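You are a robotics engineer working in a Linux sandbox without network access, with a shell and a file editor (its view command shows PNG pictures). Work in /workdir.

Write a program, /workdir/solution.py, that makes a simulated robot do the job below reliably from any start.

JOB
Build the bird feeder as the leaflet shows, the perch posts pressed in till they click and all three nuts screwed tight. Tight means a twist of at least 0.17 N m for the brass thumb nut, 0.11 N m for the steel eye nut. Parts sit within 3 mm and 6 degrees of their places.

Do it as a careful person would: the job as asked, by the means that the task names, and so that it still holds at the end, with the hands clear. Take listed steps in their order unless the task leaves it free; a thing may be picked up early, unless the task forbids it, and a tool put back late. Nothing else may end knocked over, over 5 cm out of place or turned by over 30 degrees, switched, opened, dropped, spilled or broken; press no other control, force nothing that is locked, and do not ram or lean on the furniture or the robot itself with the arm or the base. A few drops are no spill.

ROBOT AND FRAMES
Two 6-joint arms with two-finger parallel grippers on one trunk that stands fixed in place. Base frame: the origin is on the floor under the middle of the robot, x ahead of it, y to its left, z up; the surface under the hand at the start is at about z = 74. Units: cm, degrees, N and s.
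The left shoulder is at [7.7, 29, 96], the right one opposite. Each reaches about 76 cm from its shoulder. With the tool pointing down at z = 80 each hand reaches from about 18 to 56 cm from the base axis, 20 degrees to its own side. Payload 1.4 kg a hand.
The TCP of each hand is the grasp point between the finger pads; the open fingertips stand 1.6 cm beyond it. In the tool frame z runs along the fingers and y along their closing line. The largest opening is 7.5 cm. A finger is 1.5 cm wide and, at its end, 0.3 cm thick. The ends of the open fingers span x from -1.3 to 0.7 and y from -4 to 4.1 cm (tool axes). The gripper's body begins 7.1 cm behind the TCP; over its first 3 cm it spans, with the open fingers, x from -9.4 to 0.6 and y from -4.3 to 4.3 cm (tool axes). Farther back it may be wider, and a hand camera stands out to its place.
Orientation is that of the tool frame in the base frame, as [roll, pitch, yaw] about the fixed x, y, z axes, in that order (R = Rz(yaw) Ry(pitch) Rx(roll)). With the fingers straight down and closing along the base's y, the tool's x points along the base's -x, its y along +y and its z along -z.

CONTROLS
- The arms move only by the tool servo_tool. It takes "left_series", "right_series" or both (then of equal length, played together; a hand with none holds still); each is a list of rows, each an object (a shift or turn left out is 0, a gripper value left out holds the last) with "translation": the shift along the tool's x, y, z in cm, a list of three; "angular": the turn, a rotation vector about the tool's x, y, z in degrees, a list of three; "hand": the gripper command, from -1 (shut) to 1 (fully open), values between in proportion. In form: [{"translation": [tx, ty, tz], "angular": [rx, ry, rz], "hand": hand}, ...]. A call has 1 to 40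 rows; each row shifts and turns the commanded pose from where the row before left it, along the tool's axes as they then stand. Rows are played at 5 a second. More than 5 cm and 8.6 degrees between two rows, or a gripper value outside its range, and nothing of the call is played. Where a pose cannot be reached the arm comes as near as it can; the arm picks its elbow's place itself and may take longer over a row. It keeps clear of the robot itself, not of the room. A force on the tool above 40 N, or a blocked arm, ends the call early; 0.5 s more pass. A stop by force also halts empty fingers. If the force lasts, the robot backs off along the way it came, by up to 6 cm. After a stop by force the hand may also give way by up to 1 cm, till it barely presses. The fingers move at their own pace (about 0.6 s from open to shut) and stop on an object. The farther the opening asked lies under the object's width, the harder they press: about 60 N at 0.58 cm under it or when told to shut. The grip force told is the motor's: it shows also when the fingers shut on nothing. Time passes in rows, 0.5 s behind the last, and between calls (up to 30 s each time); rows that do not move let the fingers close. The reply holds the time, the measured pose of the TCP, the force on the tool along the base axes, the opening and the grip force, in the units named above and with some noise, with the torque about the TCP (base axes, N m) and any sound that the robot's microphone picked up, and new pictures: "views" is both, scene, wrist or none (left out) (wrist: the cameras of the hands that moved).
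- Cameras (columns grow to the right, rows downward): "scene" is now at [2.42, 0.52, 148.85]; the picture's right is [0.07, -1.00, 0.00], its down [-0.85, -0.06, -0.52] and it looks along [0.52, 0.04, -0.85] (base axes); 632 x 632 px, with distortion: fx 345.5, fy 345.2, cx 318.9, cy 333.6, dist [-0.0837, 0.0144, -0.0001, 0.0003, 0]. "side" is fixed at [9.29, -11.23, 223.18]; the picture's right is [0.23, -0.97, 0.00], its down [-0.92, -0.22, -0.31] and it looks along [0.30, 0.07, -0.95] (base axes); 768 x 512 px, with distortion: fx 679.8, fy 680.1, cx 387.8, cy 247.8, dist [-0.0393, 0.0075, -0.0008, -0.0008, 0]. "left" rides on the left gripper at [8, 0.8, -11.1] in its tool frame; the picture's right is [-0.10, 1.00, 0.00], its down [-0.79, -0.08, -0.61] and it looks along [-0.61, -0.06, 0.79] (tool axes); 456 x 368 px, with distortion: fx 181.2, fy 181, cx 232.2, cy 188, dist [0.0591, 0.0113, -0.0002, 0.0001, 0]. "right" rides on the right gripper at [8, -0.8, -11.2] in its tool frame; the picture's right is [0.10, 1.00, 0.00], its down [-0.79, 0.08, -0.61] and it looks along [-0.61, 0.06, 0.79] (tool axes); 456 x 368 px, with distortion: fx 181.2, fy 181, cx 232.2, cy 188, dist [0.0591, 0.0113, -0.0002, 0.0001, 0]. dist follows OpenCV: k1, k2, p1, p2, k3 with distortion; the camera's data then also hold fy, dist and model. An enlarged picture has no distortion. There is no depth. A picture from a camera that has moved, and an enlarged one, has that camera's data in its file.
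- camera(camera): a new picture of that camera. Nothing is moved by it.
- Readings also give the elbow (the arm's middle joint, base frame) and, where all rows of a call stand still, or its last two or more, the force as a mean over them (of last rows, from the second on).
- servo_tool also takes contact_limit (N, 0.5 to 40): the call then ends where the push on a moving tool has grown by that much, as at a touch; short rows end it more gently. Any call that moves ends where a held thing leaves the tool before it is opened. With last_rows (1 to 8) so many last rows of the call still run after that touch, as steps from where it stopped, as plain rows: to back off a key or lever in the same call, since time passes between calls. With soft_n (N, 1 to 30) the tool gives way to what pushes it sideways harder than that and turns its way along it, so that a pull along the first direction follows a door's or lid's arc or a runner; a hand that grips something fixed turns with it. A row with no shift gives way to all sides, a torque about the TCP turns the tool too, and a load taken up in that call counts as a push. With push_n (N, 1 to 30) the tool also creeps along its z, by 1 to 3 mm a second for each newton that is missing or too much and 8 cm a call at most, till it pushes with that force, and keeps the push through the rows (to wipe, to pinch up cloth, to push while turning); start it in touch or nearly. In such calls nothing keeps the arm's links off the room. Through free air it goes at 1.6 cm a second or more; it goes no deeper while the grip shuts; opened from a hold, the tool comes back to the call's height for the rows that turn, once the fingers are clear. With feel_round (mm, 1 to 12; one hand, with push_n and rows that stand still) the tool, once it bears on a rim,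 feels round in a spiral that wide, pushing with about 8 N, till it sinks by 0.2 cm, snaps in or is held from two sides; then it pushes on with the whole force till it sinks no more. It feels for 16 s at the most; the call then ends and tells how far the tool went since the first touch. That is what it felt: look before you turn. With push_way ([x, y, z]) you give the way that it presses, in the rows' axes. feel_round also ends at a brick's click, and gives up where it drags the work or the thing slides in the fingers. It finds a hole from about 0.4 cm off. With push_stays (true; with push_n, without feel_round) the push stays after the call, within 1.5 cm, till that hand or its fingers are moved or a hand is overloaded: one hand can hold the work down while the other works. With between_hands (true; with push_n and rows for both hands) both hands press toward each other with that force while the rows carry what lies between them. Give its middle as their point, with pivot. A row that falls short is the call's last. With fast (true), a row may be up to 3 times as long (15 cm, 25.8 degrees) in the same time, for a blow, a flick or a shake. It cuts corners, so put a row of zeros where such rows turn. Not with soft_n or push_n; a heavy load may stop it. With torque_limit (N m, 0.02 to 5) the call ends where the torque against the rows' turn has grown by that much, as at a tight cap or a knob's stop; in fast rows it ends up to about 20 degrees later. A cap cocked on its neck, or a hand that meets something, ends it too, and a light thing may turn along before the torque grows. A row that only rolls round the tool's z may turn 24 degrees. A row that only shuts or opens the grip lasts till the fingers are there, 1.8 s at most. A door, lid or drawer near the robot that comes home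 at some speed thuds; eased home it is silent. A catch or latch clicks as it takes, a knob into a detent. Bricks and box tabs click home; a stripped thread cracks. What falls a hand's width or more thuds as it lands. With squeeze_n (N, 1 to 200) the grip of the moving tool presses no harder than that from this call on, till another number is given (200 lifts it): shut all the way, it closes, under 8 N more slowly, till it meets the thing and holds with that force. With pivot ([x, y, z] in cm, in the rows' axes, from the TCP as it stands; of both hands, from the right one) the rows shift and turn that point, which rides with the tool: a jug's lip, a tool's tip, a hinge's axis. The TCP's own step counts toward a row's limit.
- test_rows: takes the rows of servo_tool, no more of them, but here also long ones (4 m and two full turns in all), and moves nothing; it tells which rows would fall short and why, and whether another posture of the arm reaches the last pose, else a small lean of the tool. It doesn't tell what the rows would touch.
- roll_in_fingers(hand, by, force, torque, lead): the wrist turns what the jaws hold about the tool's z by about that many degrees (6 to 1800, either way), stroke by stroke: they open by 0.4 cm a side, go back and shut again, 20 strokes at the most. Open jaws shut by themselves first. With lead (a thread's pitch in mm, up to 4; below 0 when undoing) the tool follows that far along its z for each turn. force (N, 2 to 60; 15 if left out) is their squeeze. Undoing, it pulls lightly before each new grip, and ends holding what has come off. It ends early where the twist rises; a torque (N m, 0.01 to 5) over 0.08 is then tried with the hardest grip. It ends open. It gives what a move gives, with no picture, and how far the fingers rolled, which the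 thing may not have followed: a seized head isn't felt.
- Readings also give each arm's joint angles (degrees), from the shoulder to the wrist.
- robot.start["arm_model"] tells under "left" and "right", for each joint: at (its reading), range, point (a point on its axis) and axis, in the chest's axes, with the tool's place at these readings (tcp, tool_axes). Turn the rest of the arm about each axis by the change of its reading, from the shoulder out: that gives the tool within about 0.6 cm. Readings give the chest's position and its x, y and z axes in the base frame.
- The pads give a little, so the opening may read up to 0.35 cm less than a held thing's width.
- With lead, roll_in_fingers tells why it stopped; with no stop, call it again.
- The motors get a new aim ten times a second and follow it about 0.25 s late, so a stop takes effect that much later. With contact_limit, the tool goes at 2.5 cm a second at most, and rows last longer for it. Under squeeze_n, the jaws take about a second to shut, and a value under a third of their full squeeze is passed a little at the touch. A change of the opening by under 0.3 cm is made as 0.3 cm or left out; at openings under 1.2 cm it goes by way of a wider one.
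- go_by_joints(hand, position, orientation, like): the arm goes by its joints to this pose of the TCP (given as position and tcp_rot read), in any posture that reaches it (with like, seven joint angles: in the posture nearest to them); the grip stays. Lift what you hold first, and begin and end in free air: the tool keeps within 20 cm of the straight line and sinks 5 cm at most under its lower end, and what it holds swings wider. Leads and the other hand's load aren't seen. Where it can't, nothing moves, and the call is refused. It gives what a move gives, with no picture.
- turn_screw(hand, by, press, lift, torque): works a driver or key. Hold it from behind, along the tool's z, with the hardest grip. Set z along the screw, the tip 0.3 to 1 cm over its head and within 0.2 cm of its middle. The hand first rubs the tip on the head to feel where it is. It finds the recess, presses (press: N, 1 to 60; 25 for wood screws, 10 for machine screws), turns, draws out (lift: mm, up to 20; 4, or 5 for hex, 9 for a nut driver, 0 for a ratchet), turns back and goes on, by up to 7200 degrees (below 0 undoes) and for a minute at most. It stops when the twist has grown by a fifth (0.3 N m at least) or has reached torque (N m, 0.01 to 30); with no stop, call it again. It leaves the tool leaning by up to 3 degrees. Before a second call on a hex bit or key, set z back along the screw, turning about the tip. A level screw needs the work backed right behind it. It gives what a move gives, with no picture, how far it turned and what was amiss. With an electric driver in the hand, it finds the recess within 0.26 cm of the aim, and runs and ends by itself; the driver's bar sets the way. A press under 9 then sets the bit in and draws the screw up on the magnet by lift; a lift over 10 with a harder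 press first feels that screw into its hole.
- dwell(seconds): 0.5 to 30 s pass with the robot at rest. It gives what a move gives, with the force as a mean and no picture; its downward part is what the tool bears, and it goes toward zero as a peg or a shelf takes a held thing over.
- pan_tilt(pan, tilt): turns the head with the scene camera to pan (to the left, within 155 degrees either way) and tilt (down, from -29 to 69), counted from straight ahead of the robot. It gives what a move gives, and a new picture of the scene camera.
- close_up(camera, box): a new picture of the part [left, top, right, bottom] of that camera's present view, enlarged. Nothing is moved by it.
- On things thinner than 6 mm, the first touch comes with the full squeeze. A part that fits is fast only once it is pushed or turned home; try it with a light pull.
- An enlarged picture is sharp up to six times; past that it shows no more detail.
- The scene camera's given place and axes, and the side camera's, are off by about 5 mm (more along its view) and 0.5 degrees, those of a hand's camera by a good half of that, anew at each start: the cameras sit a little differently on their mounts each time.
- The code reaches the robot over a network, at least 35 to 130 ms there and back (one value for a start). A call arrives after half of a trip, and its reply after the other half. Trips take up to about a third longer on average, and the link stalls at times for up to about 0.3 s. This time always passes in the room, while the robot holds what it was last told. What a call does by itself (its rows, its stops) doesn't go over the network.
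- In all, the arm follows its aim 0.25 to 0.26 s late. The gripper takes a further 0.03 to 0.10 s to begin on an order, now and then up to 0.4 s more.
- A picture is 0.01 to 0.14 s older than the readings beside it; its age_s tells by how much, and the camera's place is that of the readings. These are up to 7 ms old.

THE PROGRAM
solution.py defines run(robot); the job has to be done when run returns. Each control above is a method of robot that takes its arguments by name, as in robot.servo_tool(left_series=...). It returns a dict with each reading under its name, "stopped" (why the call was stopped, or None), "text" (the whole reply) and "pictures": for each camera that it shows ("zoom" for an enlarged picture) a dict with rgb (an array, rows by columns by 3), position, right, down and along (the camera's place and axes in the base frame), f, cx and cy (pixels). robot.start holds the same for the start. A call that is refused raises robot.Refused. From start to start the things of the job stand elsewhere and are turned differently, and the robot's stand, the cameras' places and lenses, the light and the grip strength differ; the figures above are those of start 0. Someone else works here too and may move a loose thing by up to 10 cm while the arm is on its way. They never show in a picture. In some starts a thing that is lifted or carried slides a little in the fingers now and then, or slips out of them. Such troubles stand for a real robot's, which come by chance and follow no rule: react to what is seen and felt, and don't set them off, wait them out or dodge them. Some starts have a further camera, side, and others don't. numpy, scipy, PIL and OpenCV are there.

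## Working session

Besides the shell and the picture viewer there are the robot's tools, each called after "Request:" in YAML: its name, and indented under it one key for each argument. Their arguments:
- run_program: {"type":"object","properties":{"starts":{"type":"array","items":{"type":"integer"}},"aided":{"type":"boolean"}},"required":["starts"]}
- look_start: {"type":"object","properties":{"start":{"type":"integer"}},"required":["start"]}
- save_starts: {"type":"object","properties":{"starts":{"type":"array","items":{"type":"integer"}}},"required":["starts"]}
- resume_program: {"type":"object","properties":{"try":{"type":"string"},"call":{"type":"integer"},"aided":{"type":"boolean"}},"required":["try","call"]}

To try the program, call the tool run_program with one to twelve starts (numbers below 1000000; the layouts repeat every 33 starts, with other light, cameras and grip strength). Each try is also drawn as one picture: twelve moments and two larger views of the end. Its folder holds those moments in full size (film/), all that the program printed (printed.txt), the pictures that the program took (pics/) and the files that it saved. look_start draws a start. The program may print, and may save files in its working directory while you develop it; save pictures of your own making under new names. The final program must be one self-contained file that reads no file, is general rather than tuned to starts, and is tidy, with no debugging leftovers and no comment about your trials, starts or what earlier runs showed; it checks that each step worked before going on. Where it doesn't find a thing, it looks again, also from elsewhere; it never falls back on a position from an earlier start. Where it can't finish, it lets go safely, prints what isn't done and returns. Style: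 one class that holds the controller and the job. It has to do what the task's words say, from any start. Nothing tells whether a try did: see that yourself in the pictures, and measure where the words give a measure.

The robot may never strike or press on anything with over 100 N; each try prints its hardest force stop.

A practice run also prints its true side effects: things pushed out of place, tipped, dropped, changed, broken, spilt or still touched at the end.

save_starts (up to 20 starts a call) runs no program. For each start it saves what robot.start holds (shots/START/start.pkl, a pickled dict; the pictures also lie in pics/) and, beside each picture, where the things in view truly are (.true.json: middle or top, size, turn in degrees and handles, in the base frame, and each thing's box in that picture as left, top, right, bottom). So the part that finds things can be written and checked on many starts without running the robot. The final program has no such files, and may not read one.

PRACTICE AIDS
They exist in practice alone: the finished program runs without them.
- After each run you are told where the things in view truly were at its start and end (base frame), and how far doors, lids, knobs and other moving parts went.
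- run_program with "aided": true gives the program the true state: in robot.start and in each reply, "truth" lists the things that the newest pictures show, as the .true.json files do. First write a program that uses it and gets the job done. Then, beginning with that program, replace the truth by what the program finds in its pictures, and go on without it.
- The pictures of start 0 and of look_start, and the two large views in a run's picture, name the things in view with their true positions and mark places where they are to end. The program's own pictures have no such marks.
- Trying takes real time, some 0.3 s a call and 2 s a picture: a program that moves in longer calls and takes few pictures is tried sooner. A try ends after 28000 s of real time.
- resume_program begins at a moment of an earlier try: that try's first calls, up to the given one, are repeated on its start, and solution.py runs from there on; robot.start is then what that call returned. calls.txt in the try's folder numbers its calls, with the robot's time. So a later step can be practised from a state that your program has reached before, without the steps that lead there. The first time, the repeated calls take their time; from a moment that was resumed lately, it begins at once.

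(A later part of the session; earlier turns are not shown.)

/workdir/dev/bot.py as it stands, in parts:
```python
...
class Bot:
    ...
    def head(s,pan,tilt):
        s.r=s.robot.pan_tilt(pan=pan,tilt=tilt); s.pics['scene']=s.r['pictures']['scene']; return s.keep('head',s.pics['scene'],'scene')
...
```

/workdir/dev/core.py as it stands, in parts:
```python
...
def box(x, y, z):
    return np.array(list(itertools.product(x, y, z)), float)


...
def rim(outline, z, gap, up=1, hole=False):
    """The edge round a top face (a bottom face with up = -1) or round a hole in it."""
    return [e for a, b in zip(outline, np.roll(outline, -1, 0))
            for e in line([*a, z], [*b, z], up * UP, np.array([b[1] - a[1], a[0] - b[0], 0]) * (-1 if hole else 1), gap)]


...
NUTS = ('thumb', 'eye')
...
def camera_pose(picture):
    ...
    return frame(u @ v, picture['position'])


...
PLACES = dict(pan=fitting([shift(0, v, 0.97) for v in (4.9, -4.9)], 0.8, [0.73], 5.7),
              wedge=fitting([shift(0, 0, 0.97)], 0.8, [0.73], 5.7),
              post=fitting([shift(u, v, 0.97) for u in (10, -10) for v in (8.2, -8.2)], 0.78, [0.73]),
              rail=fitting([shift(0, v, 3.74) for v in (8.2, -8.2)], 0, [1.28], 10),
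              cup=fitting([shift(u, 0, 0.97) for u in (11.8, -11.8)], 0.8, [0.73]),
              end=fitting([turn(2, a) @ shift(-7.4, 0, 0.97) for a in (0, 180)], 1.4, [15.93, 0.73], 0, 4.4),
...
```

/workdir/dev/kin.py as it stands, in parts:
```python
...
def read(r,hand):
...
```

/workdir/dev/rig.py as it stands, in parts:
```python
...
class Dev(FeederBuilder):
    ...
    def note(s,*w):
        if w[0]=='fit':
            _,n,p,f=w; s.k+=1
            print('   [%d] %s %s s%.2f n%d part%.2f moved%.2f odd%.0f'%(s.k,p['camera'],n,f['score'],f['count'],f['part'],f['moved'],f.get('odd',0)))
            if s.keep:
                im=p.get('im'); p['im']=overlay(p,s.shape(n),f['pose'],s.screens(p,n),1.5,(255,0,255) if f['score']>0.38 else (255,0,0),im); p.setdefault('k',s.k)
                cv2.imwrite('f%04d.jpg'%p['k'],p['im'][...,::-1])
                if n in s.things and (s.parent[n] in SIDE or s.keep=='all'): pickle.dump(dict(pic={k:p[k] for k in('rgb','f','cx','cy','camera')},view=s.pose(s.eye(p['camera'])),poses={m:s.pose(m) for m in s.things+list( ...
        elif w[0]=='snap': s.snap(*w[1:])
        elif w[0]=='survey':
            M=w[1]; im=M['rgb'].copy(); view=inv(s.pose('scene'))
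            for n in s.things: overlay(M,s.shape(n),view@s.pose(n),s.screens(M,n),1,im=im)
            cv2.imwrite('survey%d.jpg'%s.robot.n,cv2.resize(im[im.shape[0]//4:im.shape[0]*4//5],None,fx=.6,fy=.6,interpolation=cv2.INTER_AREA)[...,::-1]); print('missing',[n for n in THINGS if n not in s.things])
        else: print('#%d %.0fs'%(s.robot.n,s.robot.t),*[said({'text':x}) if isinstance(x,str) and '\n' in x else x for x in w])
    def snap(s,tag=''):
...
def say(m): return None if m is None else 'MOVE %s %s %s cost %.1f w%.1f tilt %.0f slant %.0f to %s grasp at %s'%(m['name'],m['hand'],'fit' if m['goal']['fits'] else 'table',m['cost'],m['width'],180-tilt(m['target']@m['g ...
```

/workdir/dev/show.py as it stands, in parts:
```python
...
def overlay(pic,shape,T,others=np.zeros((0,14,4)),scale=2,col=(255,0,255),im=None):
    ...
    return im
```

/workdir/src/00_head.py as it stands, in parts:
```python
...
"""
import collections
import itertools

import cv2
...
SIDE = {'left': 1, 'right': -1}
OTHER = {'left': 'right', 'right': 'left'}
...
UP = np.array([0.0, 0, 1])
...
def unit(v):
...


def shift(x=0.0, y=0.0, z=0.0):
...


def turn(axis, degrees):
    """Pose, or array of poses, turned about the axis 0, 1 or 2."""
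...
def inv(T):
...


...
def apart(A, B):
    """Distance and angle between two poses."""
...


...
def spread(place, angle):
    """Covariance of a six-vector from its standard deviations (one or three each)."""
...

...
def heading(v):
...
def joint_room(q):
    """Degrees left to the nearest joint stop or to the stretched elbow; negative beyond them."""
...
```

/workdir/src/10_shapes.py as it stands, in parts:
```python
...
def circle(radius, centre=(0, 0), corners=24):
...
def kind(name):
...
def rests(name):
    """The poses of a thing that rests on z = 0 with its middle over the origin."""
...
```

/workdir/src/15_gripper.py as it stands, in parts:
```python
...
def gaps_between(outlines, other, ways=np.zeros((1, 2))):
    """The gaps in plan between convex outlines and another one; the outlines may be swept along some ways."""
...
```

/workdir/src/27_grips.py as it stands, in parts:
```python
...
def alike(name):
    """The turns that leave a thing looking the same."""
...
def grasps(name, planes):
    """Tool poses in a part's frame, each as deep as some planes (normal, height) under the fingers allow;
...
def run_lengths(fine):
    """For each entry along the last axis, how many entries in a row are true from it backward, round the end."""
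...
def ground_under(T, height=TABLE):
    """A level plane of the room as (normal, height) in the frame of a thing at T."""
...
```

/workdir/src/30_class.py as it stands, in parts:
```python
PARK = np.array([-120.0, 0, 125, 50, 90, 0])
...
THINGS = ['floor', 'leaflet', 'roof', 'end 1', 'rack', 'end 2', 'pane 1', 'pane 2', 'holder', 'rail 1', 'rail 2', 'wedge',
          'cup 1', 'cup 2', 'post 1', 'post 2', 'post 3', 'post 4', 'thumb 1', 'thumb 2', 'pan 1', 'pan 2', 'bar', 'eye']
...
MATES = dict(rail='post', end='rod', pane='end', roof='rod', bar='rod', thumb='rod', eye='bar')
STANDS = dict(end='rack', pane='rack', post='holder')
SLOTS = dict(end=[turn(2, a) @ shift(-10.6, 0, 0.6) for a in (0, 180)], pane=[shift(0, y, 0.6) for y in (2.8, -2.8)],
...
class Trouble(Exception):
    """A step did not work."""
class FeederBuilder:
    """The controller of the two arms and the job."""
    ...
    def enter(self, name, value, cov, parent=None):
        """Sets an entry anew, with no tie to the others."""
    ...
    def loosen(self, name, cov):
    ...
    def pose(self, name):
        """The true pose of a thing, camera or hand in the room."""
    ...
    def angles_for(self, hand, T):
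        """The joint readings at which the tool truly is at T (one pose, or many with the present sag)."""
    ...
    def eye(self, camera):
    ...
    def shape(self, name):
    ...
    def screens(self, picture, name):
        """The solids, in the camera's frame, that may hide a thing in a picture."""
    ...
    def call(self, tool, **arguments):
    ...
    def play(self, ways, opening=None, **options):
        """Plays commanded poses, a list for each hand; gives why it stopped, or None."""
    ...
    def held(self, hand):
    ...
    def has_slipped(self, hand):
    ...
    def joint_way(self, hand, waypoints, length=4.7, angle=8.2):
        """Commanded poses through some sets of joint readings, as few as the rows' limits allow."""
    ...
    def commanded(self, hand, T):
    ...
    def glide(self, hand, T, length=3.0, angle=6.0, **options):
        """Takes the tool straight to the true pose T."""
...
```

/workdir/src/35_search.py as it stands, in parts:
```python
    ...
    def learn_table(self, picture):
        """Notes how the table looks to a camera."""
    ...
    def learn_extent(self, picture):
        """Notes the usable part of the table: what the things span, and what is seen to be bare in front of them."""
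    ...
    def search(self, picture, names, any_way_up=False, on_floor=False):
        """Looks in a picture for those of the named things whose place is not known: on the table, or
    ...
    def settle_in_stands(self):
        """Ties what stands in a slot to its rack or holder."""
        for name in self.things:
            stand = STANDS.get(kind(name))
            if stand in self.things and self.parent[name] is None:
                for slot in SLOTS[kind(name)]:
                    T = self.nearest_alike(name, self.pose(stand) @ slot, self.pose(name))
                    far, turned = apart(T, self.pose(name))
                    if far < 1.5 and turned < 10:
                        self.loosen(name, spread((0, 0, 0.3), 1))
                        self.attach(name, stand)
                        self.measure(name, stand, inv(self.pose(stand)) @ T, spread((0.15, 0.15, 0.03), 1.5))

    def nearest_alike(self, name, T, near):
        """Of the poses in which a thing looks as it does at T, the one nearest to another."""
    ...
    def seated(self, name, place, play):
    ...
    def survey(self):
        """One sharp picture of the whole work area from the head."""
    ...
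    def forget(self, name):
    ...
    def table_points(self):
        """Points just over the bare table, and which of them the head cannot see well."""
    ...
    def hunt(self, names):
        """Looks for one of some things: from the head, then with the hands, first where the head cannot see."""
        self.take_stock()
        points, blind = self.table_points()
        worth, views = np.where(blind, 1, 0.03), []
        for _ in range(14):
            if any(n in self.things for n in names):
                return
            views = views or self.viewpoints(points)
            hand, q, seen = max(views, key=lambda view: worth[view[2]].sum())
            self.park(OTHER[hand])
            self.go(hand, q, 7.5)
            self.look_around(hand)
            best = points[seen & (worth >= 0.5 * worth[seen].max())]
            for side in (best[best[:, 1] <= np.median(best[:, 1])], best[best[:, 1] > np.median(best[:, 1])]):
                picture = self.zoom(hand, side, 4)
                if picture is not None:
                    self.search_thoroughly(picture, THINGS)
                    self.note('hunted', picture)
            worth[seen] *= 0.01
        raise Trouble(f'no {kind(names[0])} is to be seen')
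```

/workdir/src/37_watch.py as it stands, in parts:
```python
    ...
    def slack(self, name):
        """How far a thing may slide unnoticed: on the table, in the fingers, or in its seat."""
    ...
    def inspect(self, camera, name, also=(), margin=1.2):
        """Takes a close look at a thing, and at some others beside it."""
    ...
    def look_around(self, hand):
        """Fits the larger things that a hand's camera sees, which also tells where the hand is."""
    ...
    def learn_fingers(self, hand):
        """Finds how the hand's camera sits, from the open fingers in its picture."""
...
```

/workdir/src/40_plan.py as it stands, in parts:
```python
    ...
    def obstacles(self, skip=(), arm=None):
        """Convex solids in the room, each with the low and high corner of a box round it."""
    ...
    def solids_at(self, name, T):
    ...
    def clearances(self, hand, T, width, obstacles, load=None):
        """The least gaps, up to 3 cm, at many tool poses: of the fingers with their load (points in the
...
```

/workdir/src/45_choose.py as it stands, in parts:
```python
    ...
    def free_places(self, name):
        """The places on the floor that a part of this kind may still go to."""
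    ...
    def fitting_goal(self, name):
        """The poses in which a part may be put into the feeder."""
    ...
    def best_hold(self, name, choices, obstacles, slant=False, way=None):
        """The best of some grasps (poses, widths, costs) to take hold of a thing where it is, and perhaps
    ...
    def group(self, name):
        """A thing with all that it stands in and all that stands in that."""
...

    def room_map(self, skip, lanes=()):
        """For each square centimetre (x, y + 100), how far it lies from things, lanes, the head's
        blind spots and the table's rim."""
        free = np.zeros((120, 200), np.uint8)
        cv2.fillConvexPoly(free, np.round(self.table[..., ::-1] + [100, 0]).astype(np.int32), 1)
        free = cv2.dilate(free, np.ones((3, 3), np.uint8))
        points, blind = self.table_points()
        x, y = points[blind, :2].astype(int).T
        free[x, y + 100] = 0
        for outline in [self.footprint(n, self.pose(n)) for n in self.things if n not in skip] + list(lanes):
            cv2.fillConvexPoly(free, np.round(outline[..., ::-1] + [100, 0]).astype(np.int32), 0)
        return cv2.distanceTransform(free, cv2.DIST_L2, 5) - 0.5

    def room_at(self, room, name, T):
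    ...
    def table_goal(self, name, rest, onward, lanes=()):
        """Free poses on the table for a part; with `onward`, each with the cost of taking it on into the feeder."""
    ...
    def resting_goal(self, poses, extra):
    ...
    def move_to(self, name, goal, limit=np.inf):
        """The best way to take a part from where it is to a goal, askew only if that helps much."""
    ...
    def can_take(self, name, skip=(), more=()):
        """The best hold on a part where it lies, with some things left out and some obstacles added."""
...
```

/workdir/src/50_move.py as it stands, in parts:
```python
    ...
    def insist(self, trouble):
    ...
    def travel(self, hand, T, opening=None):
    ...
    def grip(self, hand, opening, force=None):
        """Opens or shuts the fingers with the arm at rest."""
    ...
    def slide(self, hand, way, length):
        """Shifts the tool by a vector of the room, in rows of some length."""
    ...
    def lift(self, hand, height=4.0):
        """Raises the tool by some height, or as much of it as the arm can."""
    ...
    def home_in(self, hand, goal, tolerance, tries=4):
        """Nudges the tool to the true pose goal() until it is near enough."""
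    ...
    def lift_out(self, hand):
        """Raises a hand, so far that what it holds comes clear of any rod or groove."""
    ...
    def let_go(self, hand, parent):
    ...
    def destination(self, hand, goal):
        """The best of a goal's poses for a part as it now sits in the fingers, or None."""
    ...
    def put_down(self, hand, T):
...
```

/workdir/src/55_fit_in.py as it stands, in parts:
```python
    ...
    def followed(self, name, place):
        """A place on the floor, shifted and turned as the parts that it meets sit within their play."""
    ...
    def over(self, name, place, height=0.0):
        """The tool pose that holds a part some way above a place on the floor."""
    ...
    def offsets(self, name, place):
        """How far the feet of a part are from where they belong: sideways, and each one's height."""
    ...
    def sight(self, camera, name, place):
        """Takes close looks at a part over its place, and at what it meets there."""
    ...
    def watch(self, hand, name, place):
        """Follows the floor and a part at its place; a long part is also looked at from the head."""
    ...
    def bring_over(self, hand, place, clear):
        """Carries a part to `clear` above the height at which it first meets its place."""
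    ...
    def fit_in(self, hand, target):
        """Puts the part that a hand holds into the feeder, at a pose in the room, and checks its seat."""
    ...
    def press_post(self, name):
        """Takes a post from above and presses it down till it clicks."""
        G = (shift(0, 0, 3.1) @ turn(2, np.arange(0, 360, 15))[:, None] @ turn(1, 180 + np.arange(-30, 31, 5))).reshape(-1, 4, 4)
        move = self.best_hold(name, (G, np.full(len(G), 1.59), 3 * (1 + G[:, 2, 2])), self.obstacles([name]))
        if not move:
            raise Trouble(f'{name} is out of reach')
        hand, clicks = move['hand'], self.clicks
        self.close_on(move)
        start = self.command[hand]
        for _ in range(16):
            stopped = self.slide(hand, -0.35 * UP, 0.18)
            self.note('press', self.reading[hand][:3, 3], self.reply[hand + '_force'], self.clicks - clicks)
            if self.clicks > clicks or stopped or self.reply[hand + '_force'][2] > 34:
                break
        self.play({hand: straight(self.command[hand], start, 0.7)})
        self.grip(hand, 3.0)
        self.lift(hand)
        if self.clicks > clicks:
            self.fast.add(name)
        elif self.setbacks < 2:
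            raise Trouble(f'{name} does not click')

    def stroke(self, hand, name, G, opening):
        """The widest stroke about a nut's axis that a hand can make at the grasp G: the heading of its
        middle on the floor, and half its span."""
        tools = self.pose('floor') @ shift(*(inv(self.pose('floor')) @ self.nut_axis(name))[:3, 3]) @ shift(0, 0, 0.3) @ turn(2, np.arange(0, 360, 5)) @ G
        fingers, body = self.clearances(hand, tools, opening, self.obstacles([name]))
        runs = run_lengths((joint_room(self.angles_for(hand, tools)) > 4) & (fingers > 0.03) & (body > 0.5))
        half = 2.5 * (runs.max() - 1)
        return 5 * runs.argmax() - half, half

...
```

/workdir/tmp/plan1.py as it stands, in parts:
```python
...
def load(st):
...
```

```bash
cd /workdir; python3 - <<'E'
f='src/55_fit_in.py'; s=open(f).read(); i=s.index('    def stroke(')
s=s[:i]+'''    def stroke(self, hand, name, place, G):
        """The widest stroke that a hand can make about a nut's place at the grasp G: gives the place turned
        to the middle of the stroke, and half its span."""
        tools = self.pose('floor') @ shift(0, 0, 0.3) @ place @ turn(2, np.arange(0, 360, 5)) @ G
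        fingers, body = self.clearances(hand, tools, WRENCH[kind(name)][0], self.obstacles([name]))
        runs = run_lengths((joint_room(self.angles_for(hand, tools)) > 4) & (fingers > 0.03) & (body > 0.5))
        half = 2.5 * (runs.max() - 1)
        return place @ turn(2, 5 * runs.argmax() - half), half

    def swing(self, hand, name, place, G, angle, heights, pace, **options):
        """Takes the tool round a nut's place to an angle, and from one height to another, in rows of `pace`
        degrees.  Gives whether a twist stopped it, and how far it turned clockwise."""
        axis = self.pose('floor') @ self.followed(name, place)

        def now():
            return heading((inv(axis) @ self.pose(hand) @ inv(G))[:2, 0])

        start = now()
        count = 2 + int(abs(angle - start) / pace)
        way = [self.commanded(hand, axis @ shift(0, 0, z) @ turn(2, a) @ G)
               for a, z in zip(np.linspace(start, angle, count)[1:], np.linspace(*heights, count)[1:])]
        stopped = self.play({hand: way}, fast=pace > 5, **options)
        self.note('swung', stopped, round(start), round(now()), self.reply[hand + '_force'], self.reply[hand + '_ft_torque'], self.width[hand])
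        if stopped and 'torque' not in stopped:
            raise Trouble(stopped)
        return bool(stopped), start - now()

    def start_nut(self, hand, seat):
        """Sets the nut that a hand holds on its thread and gives it a first stroke."""
        name = self.held(hand)
        rise = PLACES[kind(name)].rises[0]
        place, half = self.stroke(hand, name, seat, inv(self.value[name]))
        if half < 45:
            raise Trouble(f'there is no room to turn {name}')
        self.bring_over(hand, place @ turn(2, half), 0.2)
        for attempt in range(7):
            aim = shift(*self.rng.normal(0, 0.025 * attempt, 2)) @ place @ turn(2, half)
            self.home_in(hand, lambda: self.over(name, aim, rise + 0.2), 0.07)
            self.sight(hand, name, place)
            self.home_in(hand, lambda: self.over(name, aim, rise + 0.15), 0.08, 2)
            self.insist(self.slide(hand, (rise - 0.5 - self.offsets(name, place)[1][0]) * UP, 0.15))
            self.watch(hand, name, place)
            if self.offsets(name, place)[0] < 0.25:
                self.swing(hand, name, place, inv(self.value[name]), -half, (rise - 0.4, rise - 0.45), 8, torque_limit=0.15)
                self.watch(hand, name, place)
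                aside, (height,) = self.offsets(name, place)
                if aside < 0.25 and height < rise - 0.1:
                    break
                self.swing(hand, name, place, inv(self.value[name]), half, (height, rise + 0.2), 8)
            self.insist(self.slide(hand, (rise + 0.3 - self.offsets(name, place)[1][0]) * UP, 0.3))
        else:
            raise Trouble(f'{name} does not find its thread')
        seat = shift(*seat[:3, 3]) @ turn(2, heading((inv(self.pose('floor')) @ self.pose(name))[:2, 0]))
        self.seat[name] = seat
        self.enter(name, shift(0, 0, height) @ self.followed(name, seat), spread((0.04, 0.04, 0.1), (0.4, 0.4, 4)), 'floor')
        self.grip(hand, WRENCH[kind(name)][0])
        self.lift(hand)

    def tighten(self, name):
        """Turns a nut down its thread with quick strokes till it bears, and then slowly till it is tight."""
        opening, pinch, twist = WRENCH[kind(name)]
        leans = {lean: shift(0, 0, pinch) @ turn(1, 180 + lean) @ shift(0.1, 0, -1) for lean in (0, 10, -10, 20, -20)}
        hand, lean, place, half = max(((h, lean, *self.stroke(h, name, self.seat[name], G)) for h in SIDE for lean, G in leans.items()),
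                                      key=lambda option: option[3] - 0.8 * abs(option[1]))
        self.note('stroke', hand, lean, half)
        if half < 55:
            raise Trouble(f'there is no room to turn {name}')
        G, bears = leans[lean], name in self.fast

        def height():
            return self.offsets(name, place)[1][0]

        def start():
            """The fingers take the eye square: by the faces of its ring, or by its rim."""
            return half - (half - heading((inv(place) @ self.value[name])[:2, 0])) % 90 * (name == 'eye')

        def tool():
            return self.pose('floor') @ self.followed(name, place) @ shift(0, 0, height()) @ turn(2, start()) @ G

        self.park(OTHER[hand])
        self.hover(hand, tool(), (5, 4, 3), opening)
        self.look_around(hand)
        self.watch(hand, name, place)
        self.insist(self.glide(hand, tool(), 1.0))
        for _ in range(int(2400 / half)):
            if self.watch(hand, name, place) is False and not self.inspect('scene', name):
                raise Trouble(f'{name} is not on its thread')
            z, stops = height() - 0.12 * (height() > 0.55), 0
            self.grip(hand, 0, 50 if bears else 15)
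            if bears:
                turned, end = 0, max(start() - 60, -half)
                while bears and stops < 3:
                    bears, more = self.swing(hand, name, place, G, end, (z, z), 3, torque_limit=twist)
                    turned, stops = turned + more, stops + bears * (1 + (more < 2.5))
            else:
                bears, turned = self.swing(hand, name, place, G, -half, (z, z - PITCH * half / 180), 22, torque_limit=0.15)
            self.value[name] = self.value[name] @ shift(0, 0, -PITCH * turned / 360) @ turn(2, -turned)
            self.loosen(name, spread((0.02, 0.02, 0.05), (0.3, 0.3, 4)))
            self.grip(hand, opening)
            if stops >= 3:
                self.lift(hand)
                self.fast.add(name)
                return
            self.swing(hand, name, place, G, start(), (height(), height()), 22)
        raise Trouble(f'{name} does not get tight')
'''
open(f,'w').write(s)
s=open('src/00_head.py').read().replace('import collections\n','import collections\nimport contextlib\n'); open('src/00_head.py','w').write(s)
E
cat > src/60_room.py <<'E'

    # ------------------------------------------------------------ making room

    def loose_parts(self, sort=None):
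        return [n for n in self.things if kind(n) in PLACES and n not in self.seat and sort in (None, kind(n))]

    def lanes(self, name, ways):
        """For some ways to drag the floor or the rack: what lies in each lane, and what it costs to clear it."""
        outline = self.footprint(name, self.pose(name))[:, 0]
        blockers, costs = [[] for _ in ways], np.zeros(len(ways))
        for other in [n for n in self.things if self.parent[n] is None and n != name]:
            footprint = self.footprint(other, self.pose(other))[:, 0]
            needed = min(1.2, gaps_between(outline, footprint)[0] - 0.15)
            for k in np.flatnonzero(gaps_between(outline, footprint, ways[:, :2]) < needed):
                blockers[k].append(other)
                costs[k] += dict(holder=3.5, roof=4, end=4, floor=np.inf, rack=np.inf, leaflet=np.inf).get(kind(other), 2)
        for k, way in enumerate(ways):
            if min(cv2.pointPolygonTest(self.table, (float(x), float(y)), True) for x, y in outline + way[:2]) < -3.5:
                costs[k] = np.inf
        return blockers, costs

    def handle(self, name, way):
        """The best hold to drag the floor or the rack by: on itself, or on a part that stands in it."""
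        best, middle = None, self.pose(name)[:3, 3]
        for part in [n for n in self.group(name) if kind(n) in (name, 'pan', 'end', 'pane')]:
            bottom = middle[2] + (HOLLOW[name] if part == name else self.shape(name)['size'][2])
            G, widths, costs = grasps(part, [ground_under(self.pose(part), bottom)])
            lever = np.abs(np.cross((self.pose(part) @ G)[:, :3, 3] - middle, unit(way))[:, 2])
            move = self.best_hold(part, (G, widths, costs + 0.2 * lever), self.obstacles([name] * (part == name)), True, way)
            if move and (not best or move['cost'] < best['cost']):
                best = move
        return best

    def drag(self, name, way, blockers=()):
        """Slides the floor or the rack over the table, once the things in its lane are out of the way."""
        goal, outline = self.pose(name)[:3, 3] + way, self.footprint(name, self.pose(name))
        lane = cv2.convexHull(np.vstack([outline, outline + np.float32(way[:2])]))
        for other in blockers:
            self.set_aside(other, [lane])
        move = self.handle(name, way)
        self.note('drag', name, way, move and (move['name'], move['hand'], move['cost']))
        if not move:
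            raise Trouble(f'there is no hold on the {name}')
        hand = move['hand']
        self.close_on(move)
        for _ in range(12):
            left, before = (goal - self.pose(name)[:3, 3]) * [1, 1, 0], self.pose(hand)[:3, 3]
            if np.linalg.norm(left) < 0.8:
                break
            stopped = self.slide(hand, left * min(1, 4 / np.linalg.norm(left)), 0.8)
            self.value[name] = shift(*(self.pose(hand)[:3, 3] - before) * [1, 1, 0]) @ self.value[name]
            self.loosen(name, 0.3 * self.slack(name))
            self.follow(name)
            self.note('dragged', self.pose(name)[:3, 3], heading(self.pose(name)[:2, 0]), self.reply[hand + '_force'])
            self.insist(stopped)
            if np.linalg.norm((goal - self.pose(name)[:3, 3])[:2]) > np.linalg.norm(left) - 0.3:
                break
        self.glide(hand, self.pose(hand))
        self.grip(hand, max(move['opening'], 1.25))
        self.lift(hand)
        self.follow(name)

    def set_aside(self, name, lanes=()):
        """Moves a loose thing to a free spot on the table, off some lanes."""
        hand = self.parent[name] if self.parent[name] in SIDE else None
        if name == 'holder':
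            self.home.setdefault(name, self.pose(name))
        for rest in rests(name)[1::-1] if kind(name) in ('post', 'eye') else rests(name)[:1]:
            goal = self.table_goal(name, rest, False, lanes)
            target = hand and self.destination(hand, goal)
            if target is not None:
                return self.put_down(hand, target)
            move = not hand and self.move_to(name, goal)
            if move:
                return self.carry_out(move)
        raise Trouble(f'there is no place to put {name}')

    def pull_floor(self, near):
        """Slides the floor toward the middle of the robot till it is about `near` ahead, if that is worth it."""
        def awkward(p):
            return 0.9 * np.maximum(p[..., 0] - near - 1, 0) + 0.25 * np.maximum(np.abs(p[..., 1]) - 4, 0)

        self.follow('floor')
        ways, middle = box(range(0, -30, -1), range(-13, 14, 2), (0,)), self.pose('floor')[:3, 3]
        blockers, costs = self.lanes('floor', ways)
        costs += awkward(middle + ways) + 0.03 * np.linalg.norm(ways, axis=1) + 1.5
        for k in np.argsort(costs)[:10]:
            if costs[k] < awkward(middle) and self.handle('floor', ways[k]):
                return self.drag('floor', ways[k], blockers[k])

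    def make_way(self, name):
        """Shifts what keeps the hands from a part: a loose thing beside it, or else the rack."""
        def trouble():
            move = self.move_to(name, self.fitting_goal(name), 9) if kind(name) == 'pane' else self.can_take(name)
            return move['cost'] if move else np.inf

        outline = self.footprint(name, self.pose(name))
        for other in [n for n in self.loose_parts() + ['holder'] if n in self.things and n != name and self.parent[n] is None]:
            if gaps_between(outline[:, 0], self.footprint(other, self.pose(other))[:, 0])[0] < 10 and kind(name) != 'pane' \
                    and not self.can_take(name) and self.can_take(name, [other]) and self.can_take(other):
                return self.set_aside(other, [cv2.convexHull(np.vstack([outline + np.float32(p) for p in circle(6, corners=8)]))])
        if 'rack' in self.things:
            T, ways, best = self.value['rack'], box((0, -1.5, -3, -5, -7.5, -10, -13, -16, -19), (0, 3, -3, 6, -6, 10, -10), (0,))[1:], (np.inf, 0)
            blockers, costs = self.lanes('rack', ways)
            costs += 0.25 * np.linalg.norm(ways, axis=1)
            for k in np.argsort(costs):
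                if costs[k] < best[0] - 1.5:
                    self.value['rack'] = shift(*ways[k]) @ T
                    cost = costs[k] + trouble()
                    self.value['rack'] = T
                    if cost < best[0] and self.handle('rack', ways[k]):
                        best = cost, k
            if best[0] < np.inf:
                self.home.setdefault('rack', T)
                return self.drag('rack', ways[best[1]], blockers[best[1]])
        raise Trouble(f'{name} is out of reach')

    def fetch_from_behind(self):
        """Brings forward the parts that the feeder would bar the hands from, once it stands tall."""
        tall = [solid for sort in ('end', 'roof') for T in PLACES[sort].poses for solid in self.solids_at(sort, self.pose('floor') @ T)]
        gone = self.loose_parts('end') + self.loose_parts('pane')
        for name in [n for n in self.loose_parts() if n not in gone]:
            later = self.can_take(name, gone, tall)
            if not later or later['cost'] > 3:
                now = self.can_take(name)
                if now and (not later or later['cost'] > now['cost'] + 2):
                    self.set_aside(name)

    def put_back(self):
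        """Returns the rack and the holder to where they stood."""
        for name in sorted(self.home, reverse=True):
            way = (self.home[name] - self.pose(name))[:3, 3] * [1, 1, 0]
            if np.linalg.norm(way) < 3 and apart(self.home[name], self.nearest_alike(name, self.pose(name), self.home[name]))[1] < 15:
                continue
            if name == 'rack':
                ways = np.array([way - short * unit(way) for short in (0, 1.5, 3)])
                k = next((k for k in range(3) if self.handle(name, ways[k])), 0)
                self.drag(name, ways[k], self.lanes(name, ways)[0][k] and ['holder'])
            else:
                spots = [shift(x, y) @ self.home[name] @ T for x in (0, -1, -2) for y in (0, 1.5, -1.5) for T in alike(name)]
                room = self.room_map([name], blind=False)
                move = self.move_to(name, self.resting_goal(spots, [apart(T, self.home[name])[0] - 3 * min(self.room_at(room, name, T), 1) for T in spots]))
                if not move:
                    raise Trouble('the holder cannot be put back')
                self.carry_out(move)
E
cat > src/70_job.py <<'E'

    # ------------------------------------------------------------ the job

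    def begin(self):
        """Parks the arms and finds the things from the head."""
        self.insist(self.play({h: self.joint_way(h, [PARK]) for h in SIDE}))
        self.lens['scene'] = self.call('pan_tilt', pan=0, tilt=58)['pictures']['scene']
        self.enter('scene', camera_pose(self.lens['scene']), spread((0.5, 0.5, 0.9), 0.5))
        for _ in range(3):
            picture = self.survey()
            self.learn_table(picture)
            self.search(picture, THINGS)
            self.note('survey', picture)
            if 'floor' in self.things:
                return self.learn_extent(picture)
        raise Trouble('the floor is not to be seen')

    def learn_hands(self):
        """Lets each hand look at the table, which tells the errors of its readings."""
        for hand, s in SIDE.items():
            self.travel(hand, shift(30, 22 * s, 96) @ turn(2, -25 * s) @ turn(1, 165), 7.5)
            self.look_around(hand)
            self.learn_fingers(hand)
            self.look_around(hand)
            self.park(hand)

    def install(self, sort):
        """Takes one more part of a kind into the feeder, if need be by way of the table."""
        for hand in [h for h in SIDE if self.held(h)]:
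            target = self.destination(hand, self.fitting_goal(self.held(hand)))
            if target is None:
                raise Trouble(f'{self.held(hand)} sits badly in the fingers')
            return self.fit_in(hand, target)
        if not self.loose_parts(sort):
            self.hunt([n for n in THINGS if kind(n) == sort and n not in self.seat])
        names = sorted(self.loose_parts(sort), key=lambda n: (self.parent[n] != 'floor', self.pose(n)[0, 3] * (-1 if sort == 'pane' else 1)))
        for _ in range(7):
            move = next(filter(None, map(self.plan, names[:1] if sort == 'pane' else names)), None)
            self.note('move', move)
            if not move:
                self.make_way(names[0])
                continue
            self.carry_out(move)
            if move['goal']['fits']:
                return
            names = [move['name']]
        raise Trouble(f'{names[0]} cannot be brought to its place')

    def fasten(self, name):
        if name in self.seat:
            (self.press_post if kind(name) == 'post' else self.tighten)(name)

    def get_clear(self, hand):
        """After a setback: frees a hand from what it touches, and keeps in it only what is safely held."""
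        name = self.held(hand)
        if name and self.has_slipped(hand):
            self.forget(name)
        elif name and kind(name) in NUTS and min(self.offsets(name, T)[0] + self.offsets(name, T)[1][0] for T in self.free_places(name)) < 0.8:
            self.let_go(hand, 'floor')
        if not self.held(hand) and self.reply[hand + '_finger_force'] > 5:
            self.grip(hand, min(self.width[hand] + 1.2, 7.5))
        if np.abs(self.angles[hand] - PARK).max() > 3:
            self.lift_out(hand)

    def recover(self, keep):
        """Puts things in order after a setback.  A part that is held is put down, unless `keep` is its kind."""
        for hand in SIDE:
            self.get_clear(hand)
        self.take_stock()
        for name in filter(None, map(self.held, SIDE)):
            if kind(name) != keep:
                self.set_aside(name)

    def persist(self, task, *arguments, tries=8):
        """Does a task; after each setback it recovers and tries again."""
        for self.setbacks in range(tries):
            try:
                if self.setbacks:
                    again = task == self.install and (self.setbacks % 2 or arguments == ('pane',))
                    self.recover(arguments[0] if again else None)
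                task(*arguments)
                self.note('snap', task.__name__, arguments)
                return
            except (Trouble, ArithmeticError, LookupError, ValueError, cv2.error) as trouble:
                self.note('setback', trouble)
                last = trouble
        raise Trouble(last)

    def attempt(self, task, *arguments):
        """Does a task that the feeder can do without; if it fails, only puts things in order."""
        try:
            self.persist(task, *arguments, tries=4)
        except Trouble as trouble:
            print('Left undone:', trouble)
            self.persist(self.recover, None)

    def assemble(self):
        """Goes through the leaflet's steps, leaving out what is done."""
        for sort in PLACES:
            if self.free_places(sort) and sort in ('wedge', 'post', 'end'):
                self.attempt(*{'wedge': (self.pull_floor, 51), 'post': (self.pull_floor, 40), 'end': (self.fetch_from_behind,)}[sort])
            for _ in range(2 * len(PLACES[sort].poses)):
                for name in [n for n in self.seat if kind(n) == sort and sort in FASTENED and n not in self.fast]:
                    self.persist(self.fasten, name)
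                if self.free_places(sort):
                    self.persist(self.install, sort)
            if sort == 'thumb' and 'eye' not in self.fast:    # the second nut may have eased the first
                self.persist(self.fasten, next(n for n in self.seat if kind(n) == sort))

    def undone(self):
        """What is still missing of the job, in words."""
        missing = [f'{len(self.free_places(sort))} x {sort} not fitted' for sort in PLACES if self.free_places(sort)]
        return missing + [f'{n} not fastened' for n in self.seat if kind(n) in FASTENED and n not in self.fast]

    def wind_up(self):
        """Sets down what is held and takes both hands away, as far as that can be done."""
        for hand in SIDE:
            with contextlib.suppress(Trouble):
                self.get_clear(hand)
                if self.held(hand):
                    self.set_aside(self.held(hand))
            with contextlib.suppress(Trouble):
                self.park(hand)

    def build(self):
        try:
            self.begin()
            self.persist(self.learn_hands)
            for _ in range(2):
                if self.undone():
                    self.assemble()
                    self.persist(self.take_stock)
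        except Trouble as trouble:
            print('Stopped:', trouble)
        self.wind_up()
        if self.home:
            with contextlib.suppress(Trouble):
                self.attempt(self.put_back)
            self.wind_up()
        print('Not done: ' + '; '.join(self.undone()) if self.undone() else 'The bird feeder is built.')


def run(robot):
    FeederBuilder(robot).build()
E
python3 - <<'E'
def sub(f,a,b,n=1):
    s=open(f).read(); assert s.count(a)==n,(f,a,s.count(a)); open(f,'w').write(s.replace(a,b))
sub('/workdir/src/30_class.py',"STANDS = dict(","FASTENED = ('post',) + NUTS\nSTANDS = dict(")
sub('/workdir/src/45_choose.py',"def room_map(self, skip, lanes=()):","def room_map(self, skip, lanes=(), blind=True):")
sub('/workdir/src/45_choose.py',"""        points, blind = self.table_points()
        x, y = points[blind, :2].astype(int).T
""","""        points, unseen = self.table_points()
        x, y = points[unseen & blind, :2].astype(int).T
""")
sub('/workdir/src/35_search.py',"""        for name in self.things:
            P = P[gaps""","""        for name in [n for n in self.things if self.parent[n] is None]:
            P = P[gaps""")
sub('/workdir/dev/rig.py',"""        elif w[0]=='snap': s.snap(*w[1:])
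""","""        elif w[0]=='snap': s.snap(w[1:])
        elif w[0]=='move': print('#%d %.0fs'%(s.robot.n,s.robot.t),say(w[1]))
        elif w[0]=='setback': print('#%d %.0fs SETBACK'%(s.robot.n,s.robot.t),w[1],[(f.name,f.lineno) for f in traceback.extract_tb(w[1].__traceback__)[1:]] if isinstance(w[1],Trouble) else traceback.format_exc())
        elif w[0]=='offsets':
            if str(w[1])!=getattr(s,'lastoff',''): print('      off',w[1])
            s.lastoff=str(w[1])
        elif w[0]=='hunted':
            M=w[1]; im=M['rgb'].copy(); view=inv(s.pose(s.eye(M['camera'])))
            for n in s.things: overlay(M,s.shape(n),view@s.pose(n),s.screens(M,n),1,im=im)
            cv2.imwrite('hunt%d.jpg'%s.robot.n,im[...,::-1]); print('hunted; missing',[n for n in THINGS if n not in s.things])
""")
E
cat > tmp/sim.py <<'E'
"""offline teleporting run of the decision logic"""
import sys; args=sys.argv[1:]; sys.argv=sys.argv[:1]; __name__='x'
exec(open('/workdir/tmp/plan1.py').read())
from rig import say
class Sim(FeederBuilder):
    def out(s,*w): print('  %4.0fs'%(time.time()-s.t0),*w,flush=True)
    def note(s,*w):
        if w[0]=='setback':
            import traceback; s.out('SETBACK',w[1],'' if isinstance(w[1],Trouble) else traceback.format_exc())
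    def follow(s,n): pass
    def take_stock(s): pass
    def recover(s,k): pass
    def park(s,h): pass
    def hunt(s,names):
        n=names[0]; s.out('hunt',n); s.things.append(n); s.seated(n,s.free_places(n)[0],spread(.1,1)); s.fast.add(n); raise StopIteration
    def install(s,sort):
        try: FeederBuilder.install(s,sort)
        except StopIteration: pass
    def carry_out(s,m):
        n=m['name']; s.out(say(m).split(' to ')[0],np.round(s.pose(n)[:2,3]),'' if m['goal']['fits'] else np.round(m['target'][:2,3]))
        if m['goal']['fits']:
            if kind(n) in NUTS: s.out('  first stroke half',s.stroke(m['hand'],n,inv(s.pose('floor'))@m['target'],m['grasp'])[1])
            s.seated(n,min(s.free_places(n),key=lambda P:apart(s.pose('floor')@P,m['target'])[0]),spread(.1,1))
        else: s.value[n]=m['target']; s.parent[n]=None
    def close_on(s,m): s.m=m; raise StopIteration
    def drag(s,n,way,blockers=()):
        try: FeederBuilder.drag(s,n,way,blockers)
        except StopIteration: s.value[n]=shift(*way)@s.value[n]; s.out('DRAG',n,way,blockers,s.m['name'],s.m['hand'],round(s.m['cost'],1),'->',np.round(s.pose(n)[:2,3]))
    def hover(s,h,*a): raise StopIteration
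    def fasten(s,n):
        nt=s.note; s.note=lambda *w: s.out(n,*w) if w[0]=='stroke' else None
        try: FeederBuilder.fasten(s,n)
        except StopIteration: s.fast.add(n)
        finally: del s.note
for st in map(int,args):
    b=load(st); b.__class__=Sim; b.t0=time.time(); b.seat={n:b.value[n] for n in b.things if kind(n)=='rod'}
    for h in SIDE: b.angles[h]=PARK.copy()
    b.table=cv2.convexHull(np.vstack([b.footprint(n,b.pose(n)) for n in b.things]+[np.float32([[[max(b.pose('leaflet')[0,3]-46,20),y]] for y in(-36,36)])]))
    print('START',st,np.round(b.pose('floor')[:2,3]),'table from',b.table[:,0,0].min())
    try: b.assemble(); b.attempt(b.put_back)
    except Trouble as t: print('FAILED',t)
E
python3 tools/build.py; (timeout 560 python3 tmp/sim.py 0 > tmp/s0.txt 2>&1 &  timeout 560 python3 tmp/sim.py 6 > tmp/s6.txt 2>&1; wait); cat tmp/s0.txt tmp/s6.txt | cut -c1-200
```

```text
START 0 [53. 11.] table from 26.099077
     0s MOVE wedge left fit cost 1.5 w3.9 tilt 4 slant 0 [37. 14.] 
     0s MOVE pan 1 left fit cost 1.5 w4.0 tilt 10 slant 0 [33. -0.] 
     0s MOVE pan 2 left fit cost 4.4 w0.1 tilt 19 slant 0 [ 34. -17.] 
     0s MOVE bar left table cost 11.4 w2.0 tilt 15 slant 0 [34. 34.] [ 35. -15.]
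     1s DRAG floor [-13.  -1.   0.] ['bar'] pan 1 left 3.6 -> [40. 10.]
     1s MOVE post 1 left fit cost 0.4 w1.6 tilt 5 slant 0 [42. -8.] 
     3s MOVE post 4 left table cost 8.1 w4.0 tilt 50 slant 8 [67.  5.] [52. 31.]
     3s MOVE post 4 left fit cost 2.2 w1.6 tilt 40 slant 0 [52. 31.] 
     5s MOVE post 2 right table cost 5.0 w1.6 tilt 40 slant 0 [ 68. -41.] [ 31. -26.]
     5s MOVE post 2 left fit cost 2.2 w1.6 tilt 40 slant 0 [ 31. -26.] 
     7s DRAG rack [-1.5 -3.   0. ] [] pane 2 right 0.7 -> [ 55. -25.]
     8s MOVE post 3 right table cost 8.3 w1.6 tilt 30 slant 17 [ 66. -23.] [ 29. -14.]
     8s MOVE post 3 left fit cost 2.4 w1.6 tilt 40 slant 0 [ 29. -14.] 
     8s MOVE rail 1 left fit cost 1.5 w1.8 tilt 1 slant 0 [39. 39.] 
     8s MOVE rail 2 left fit cost 1.5 w1.8 tilt 1 slant 0 [43. 40.] 
     8s MOVE cup 1 right fit cost 0.4 w4.8 tilt 6 slant 0 [ 42. -39.] 
     8s MOVE cup 2 right fit cost 2.9 w4.8 tilt 35 slant 0 [ 46. -30.] 
    10s MOVE end 1 right table cost 1.7 w1.8 tilt 10 slant 0 [ 55. -14.] [27.  0.]
    10s MOVE end 1 left fit cost 1.3 w1.8 tilt 19 slant 0 [27.  0.] 
    11s MOVE end 2 right table cost 0.8 w1.8 tilt 15 slant 0 [ 56. -35.] [27.  0.]
    11s MOVE end 2 left fit cost 0.5 w1.8 tilt 14 slant 0 [27.  0.] 
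    11s MOVE pane 1 right fit cost 3.3 w0.3 tilt 20 slant 6 [ 58. -25.] 
    11s MOVE pane 2 right fit cost 3.9 w0.3 tilt 40 slant 0 [ 53. -25.] 
    11s MOVE roof left fit cost 4.7 w2.4 tilt 40 slant 0 [69. 41.] 
    11s MOVE bar left fit cost 2.4 w2.0 tilt 15 slant 0 [ 35. -15.] 
    12s MOVE thumb 2 left fit cost 1.6 w2.5 tilt 1 slant 0 [ 27. -17.] 
    12s   first stroke half 117.5
    12s thumb 2 stroke left 0 117.5
    12s MOVE thumb 1 right fit cost 3.9 w2.5 tilt 20 slant 0 [ 34. -39.] 
    12s   first stroke half 75.0
    12s thumb 1 stroke left -10 112.5
    12s thumb 2 stroke left 0 117.5
    13s MOVE eye left table cost 5.9 w3.2 tilt 50 slant 0 [ 40. -31.] [31. 32.]
    13s MOVE eye left fit cost 1.1 w0.7 tilt 9 slant 0 [31. 32.] 
    13s   first stroke half 112.5
    13s eye stroke left 0 117.5
    13s DRAG rack [1.5 3.  0. ] [] rack right 2.6 -> [ 57. -22.]
START 6 [53.  3.] table from 27.650473
     0s MOVE wedge left fit cost 1.8 w3.9 tilt 7 slant 0 [38. 16.] 
     0s MOVE pan 2 right fit cost 1.8 w4.0 tilt 10 slant 0 [ 34. -23.] 
     0s MOVE pan 1 left fit cost 4.5 w0.1 tilt 20 slant 0 [37. -5.] 
     1s MOVE post 4 right table cost 15.4 w1.6 tilt 45 slant 30 [36.  6.] [ 32. -19.]
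     1s DRAG floor [-12.  -1.   0.] ['post 4'] pan 2 left 3.7 -> [41.  2.]
     2s MOVE post 4 right fit cost 0.4 w1.6 tilt 0 slant 0 [ 32. -19.] 
     4s MOVE post 3 right table cost 3.0 w1.6 tilt 0 slant 0 [ 43. -17.] [ 33. -21.]
     4s MOVE post 3 left fit cost 2.2 w1.6 tilt 40 slant 0 [ 33. -21.] 
     4s MOVE post 2 right fit cost 2.2 w1.6 tilt 40 slant 0 [ 55. -41.] 
     4s MOVE post 1 right fit cost 3.7 w1.6 tilt 40 slant 0 [ 56. -51.] 
     4s MOVE rail 1 left fit cost 1.5 w1.8 tilt 0 slant 0 [43. 35.] 
     4s MOVE rail 2 left fit cost 1.5 w1.8 tilt 10 slant 0 [54. 32.] 
     4s MOVE cup 1 right fit cost 0.2 w4.8 tilt 0 slant 0 [ 37. -43.] 
     4s MOVE cup 2 right fit cost 1.2 w4.8 tilt 20 slant 0 [ 44. -31.] 
     5s MOVE end 2 right fit cost 4.1 w1.8 tilt 40 slant 0 [ 64. -18.] 
     5s MOVE end 1 right fit cost 2.2 w1.8 tilt 30 slant 0 [ 65. -39.] 
     6s MOVE holder right table cost 9.8 w3.4 tilt 0 slant 0 [ 52. -24.] [ 37. -26.]
     7s MOVE thumb 1 right table cost 9.6 w2.5 tilt 0 slant 0 [ 54. -37.] [ 32. -19.]
     7s DRAG rack [-10.   0.   0.] ['holder', 'thumb 1'] rack right 5.2 -> [ 55. -28.]
     7s MOVE pane 2 right fit cost 1.9 w0.3 tilt 15 slant 3 [ 58. -28.] 
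     7s MOVE pane 1 right fit cost 1.5 w0.3 tilt 20 slant 0 [ 52. -28.] 
     7s MOVE roof left fit cost 6.2 w2.4 tilt 50 slant 0 [71. 41.] 
     7s MOVE bar left fit cost 2.4 w2.0 tilt 15 slant 0 [36. 42.] 
     7s MOVE thumb 1 right fit cost 2.5 w2.5 tilt 10 slant 0 [ 32. -19.] 
     7s   first stroke half 112.5
     7s thumb 1 stroke right -10 112.5
     8s MOVE thumb 2 right table cost 3.2 w2.5 tilt 25 slant 0 [ 46. -40.] [32. 23.]
     8s MOVE thumb 2 left fit cost 1.8 w2.5 tilt 0 slant 0 [32. 23.] 
     8s   first stroke half 115.0
     9s thumb 2 stroke left 0 115.0
     9s thumb 1 stroke right -10 112.5
    10s MOVE eye left table cost 9.8 w3.2 tilt 45 slant 24 [67. -5.] [32. 23.]
    10s MOVE eye left fit cost 1.6 w0.7 tilt 15 slant 0 [32. 23.] 
    10s   first stroke half 92.5
    10s eye stroke left -10 95.0
    10s DRAG rack [10.  0.  0.] [] rack right 4.4 -> [ 65. -28.]
    10s MOVE holder right table cost -2.2 w3.4 tilt 0 slant 0 [ 37. -26.] [ 52. -24.]
```

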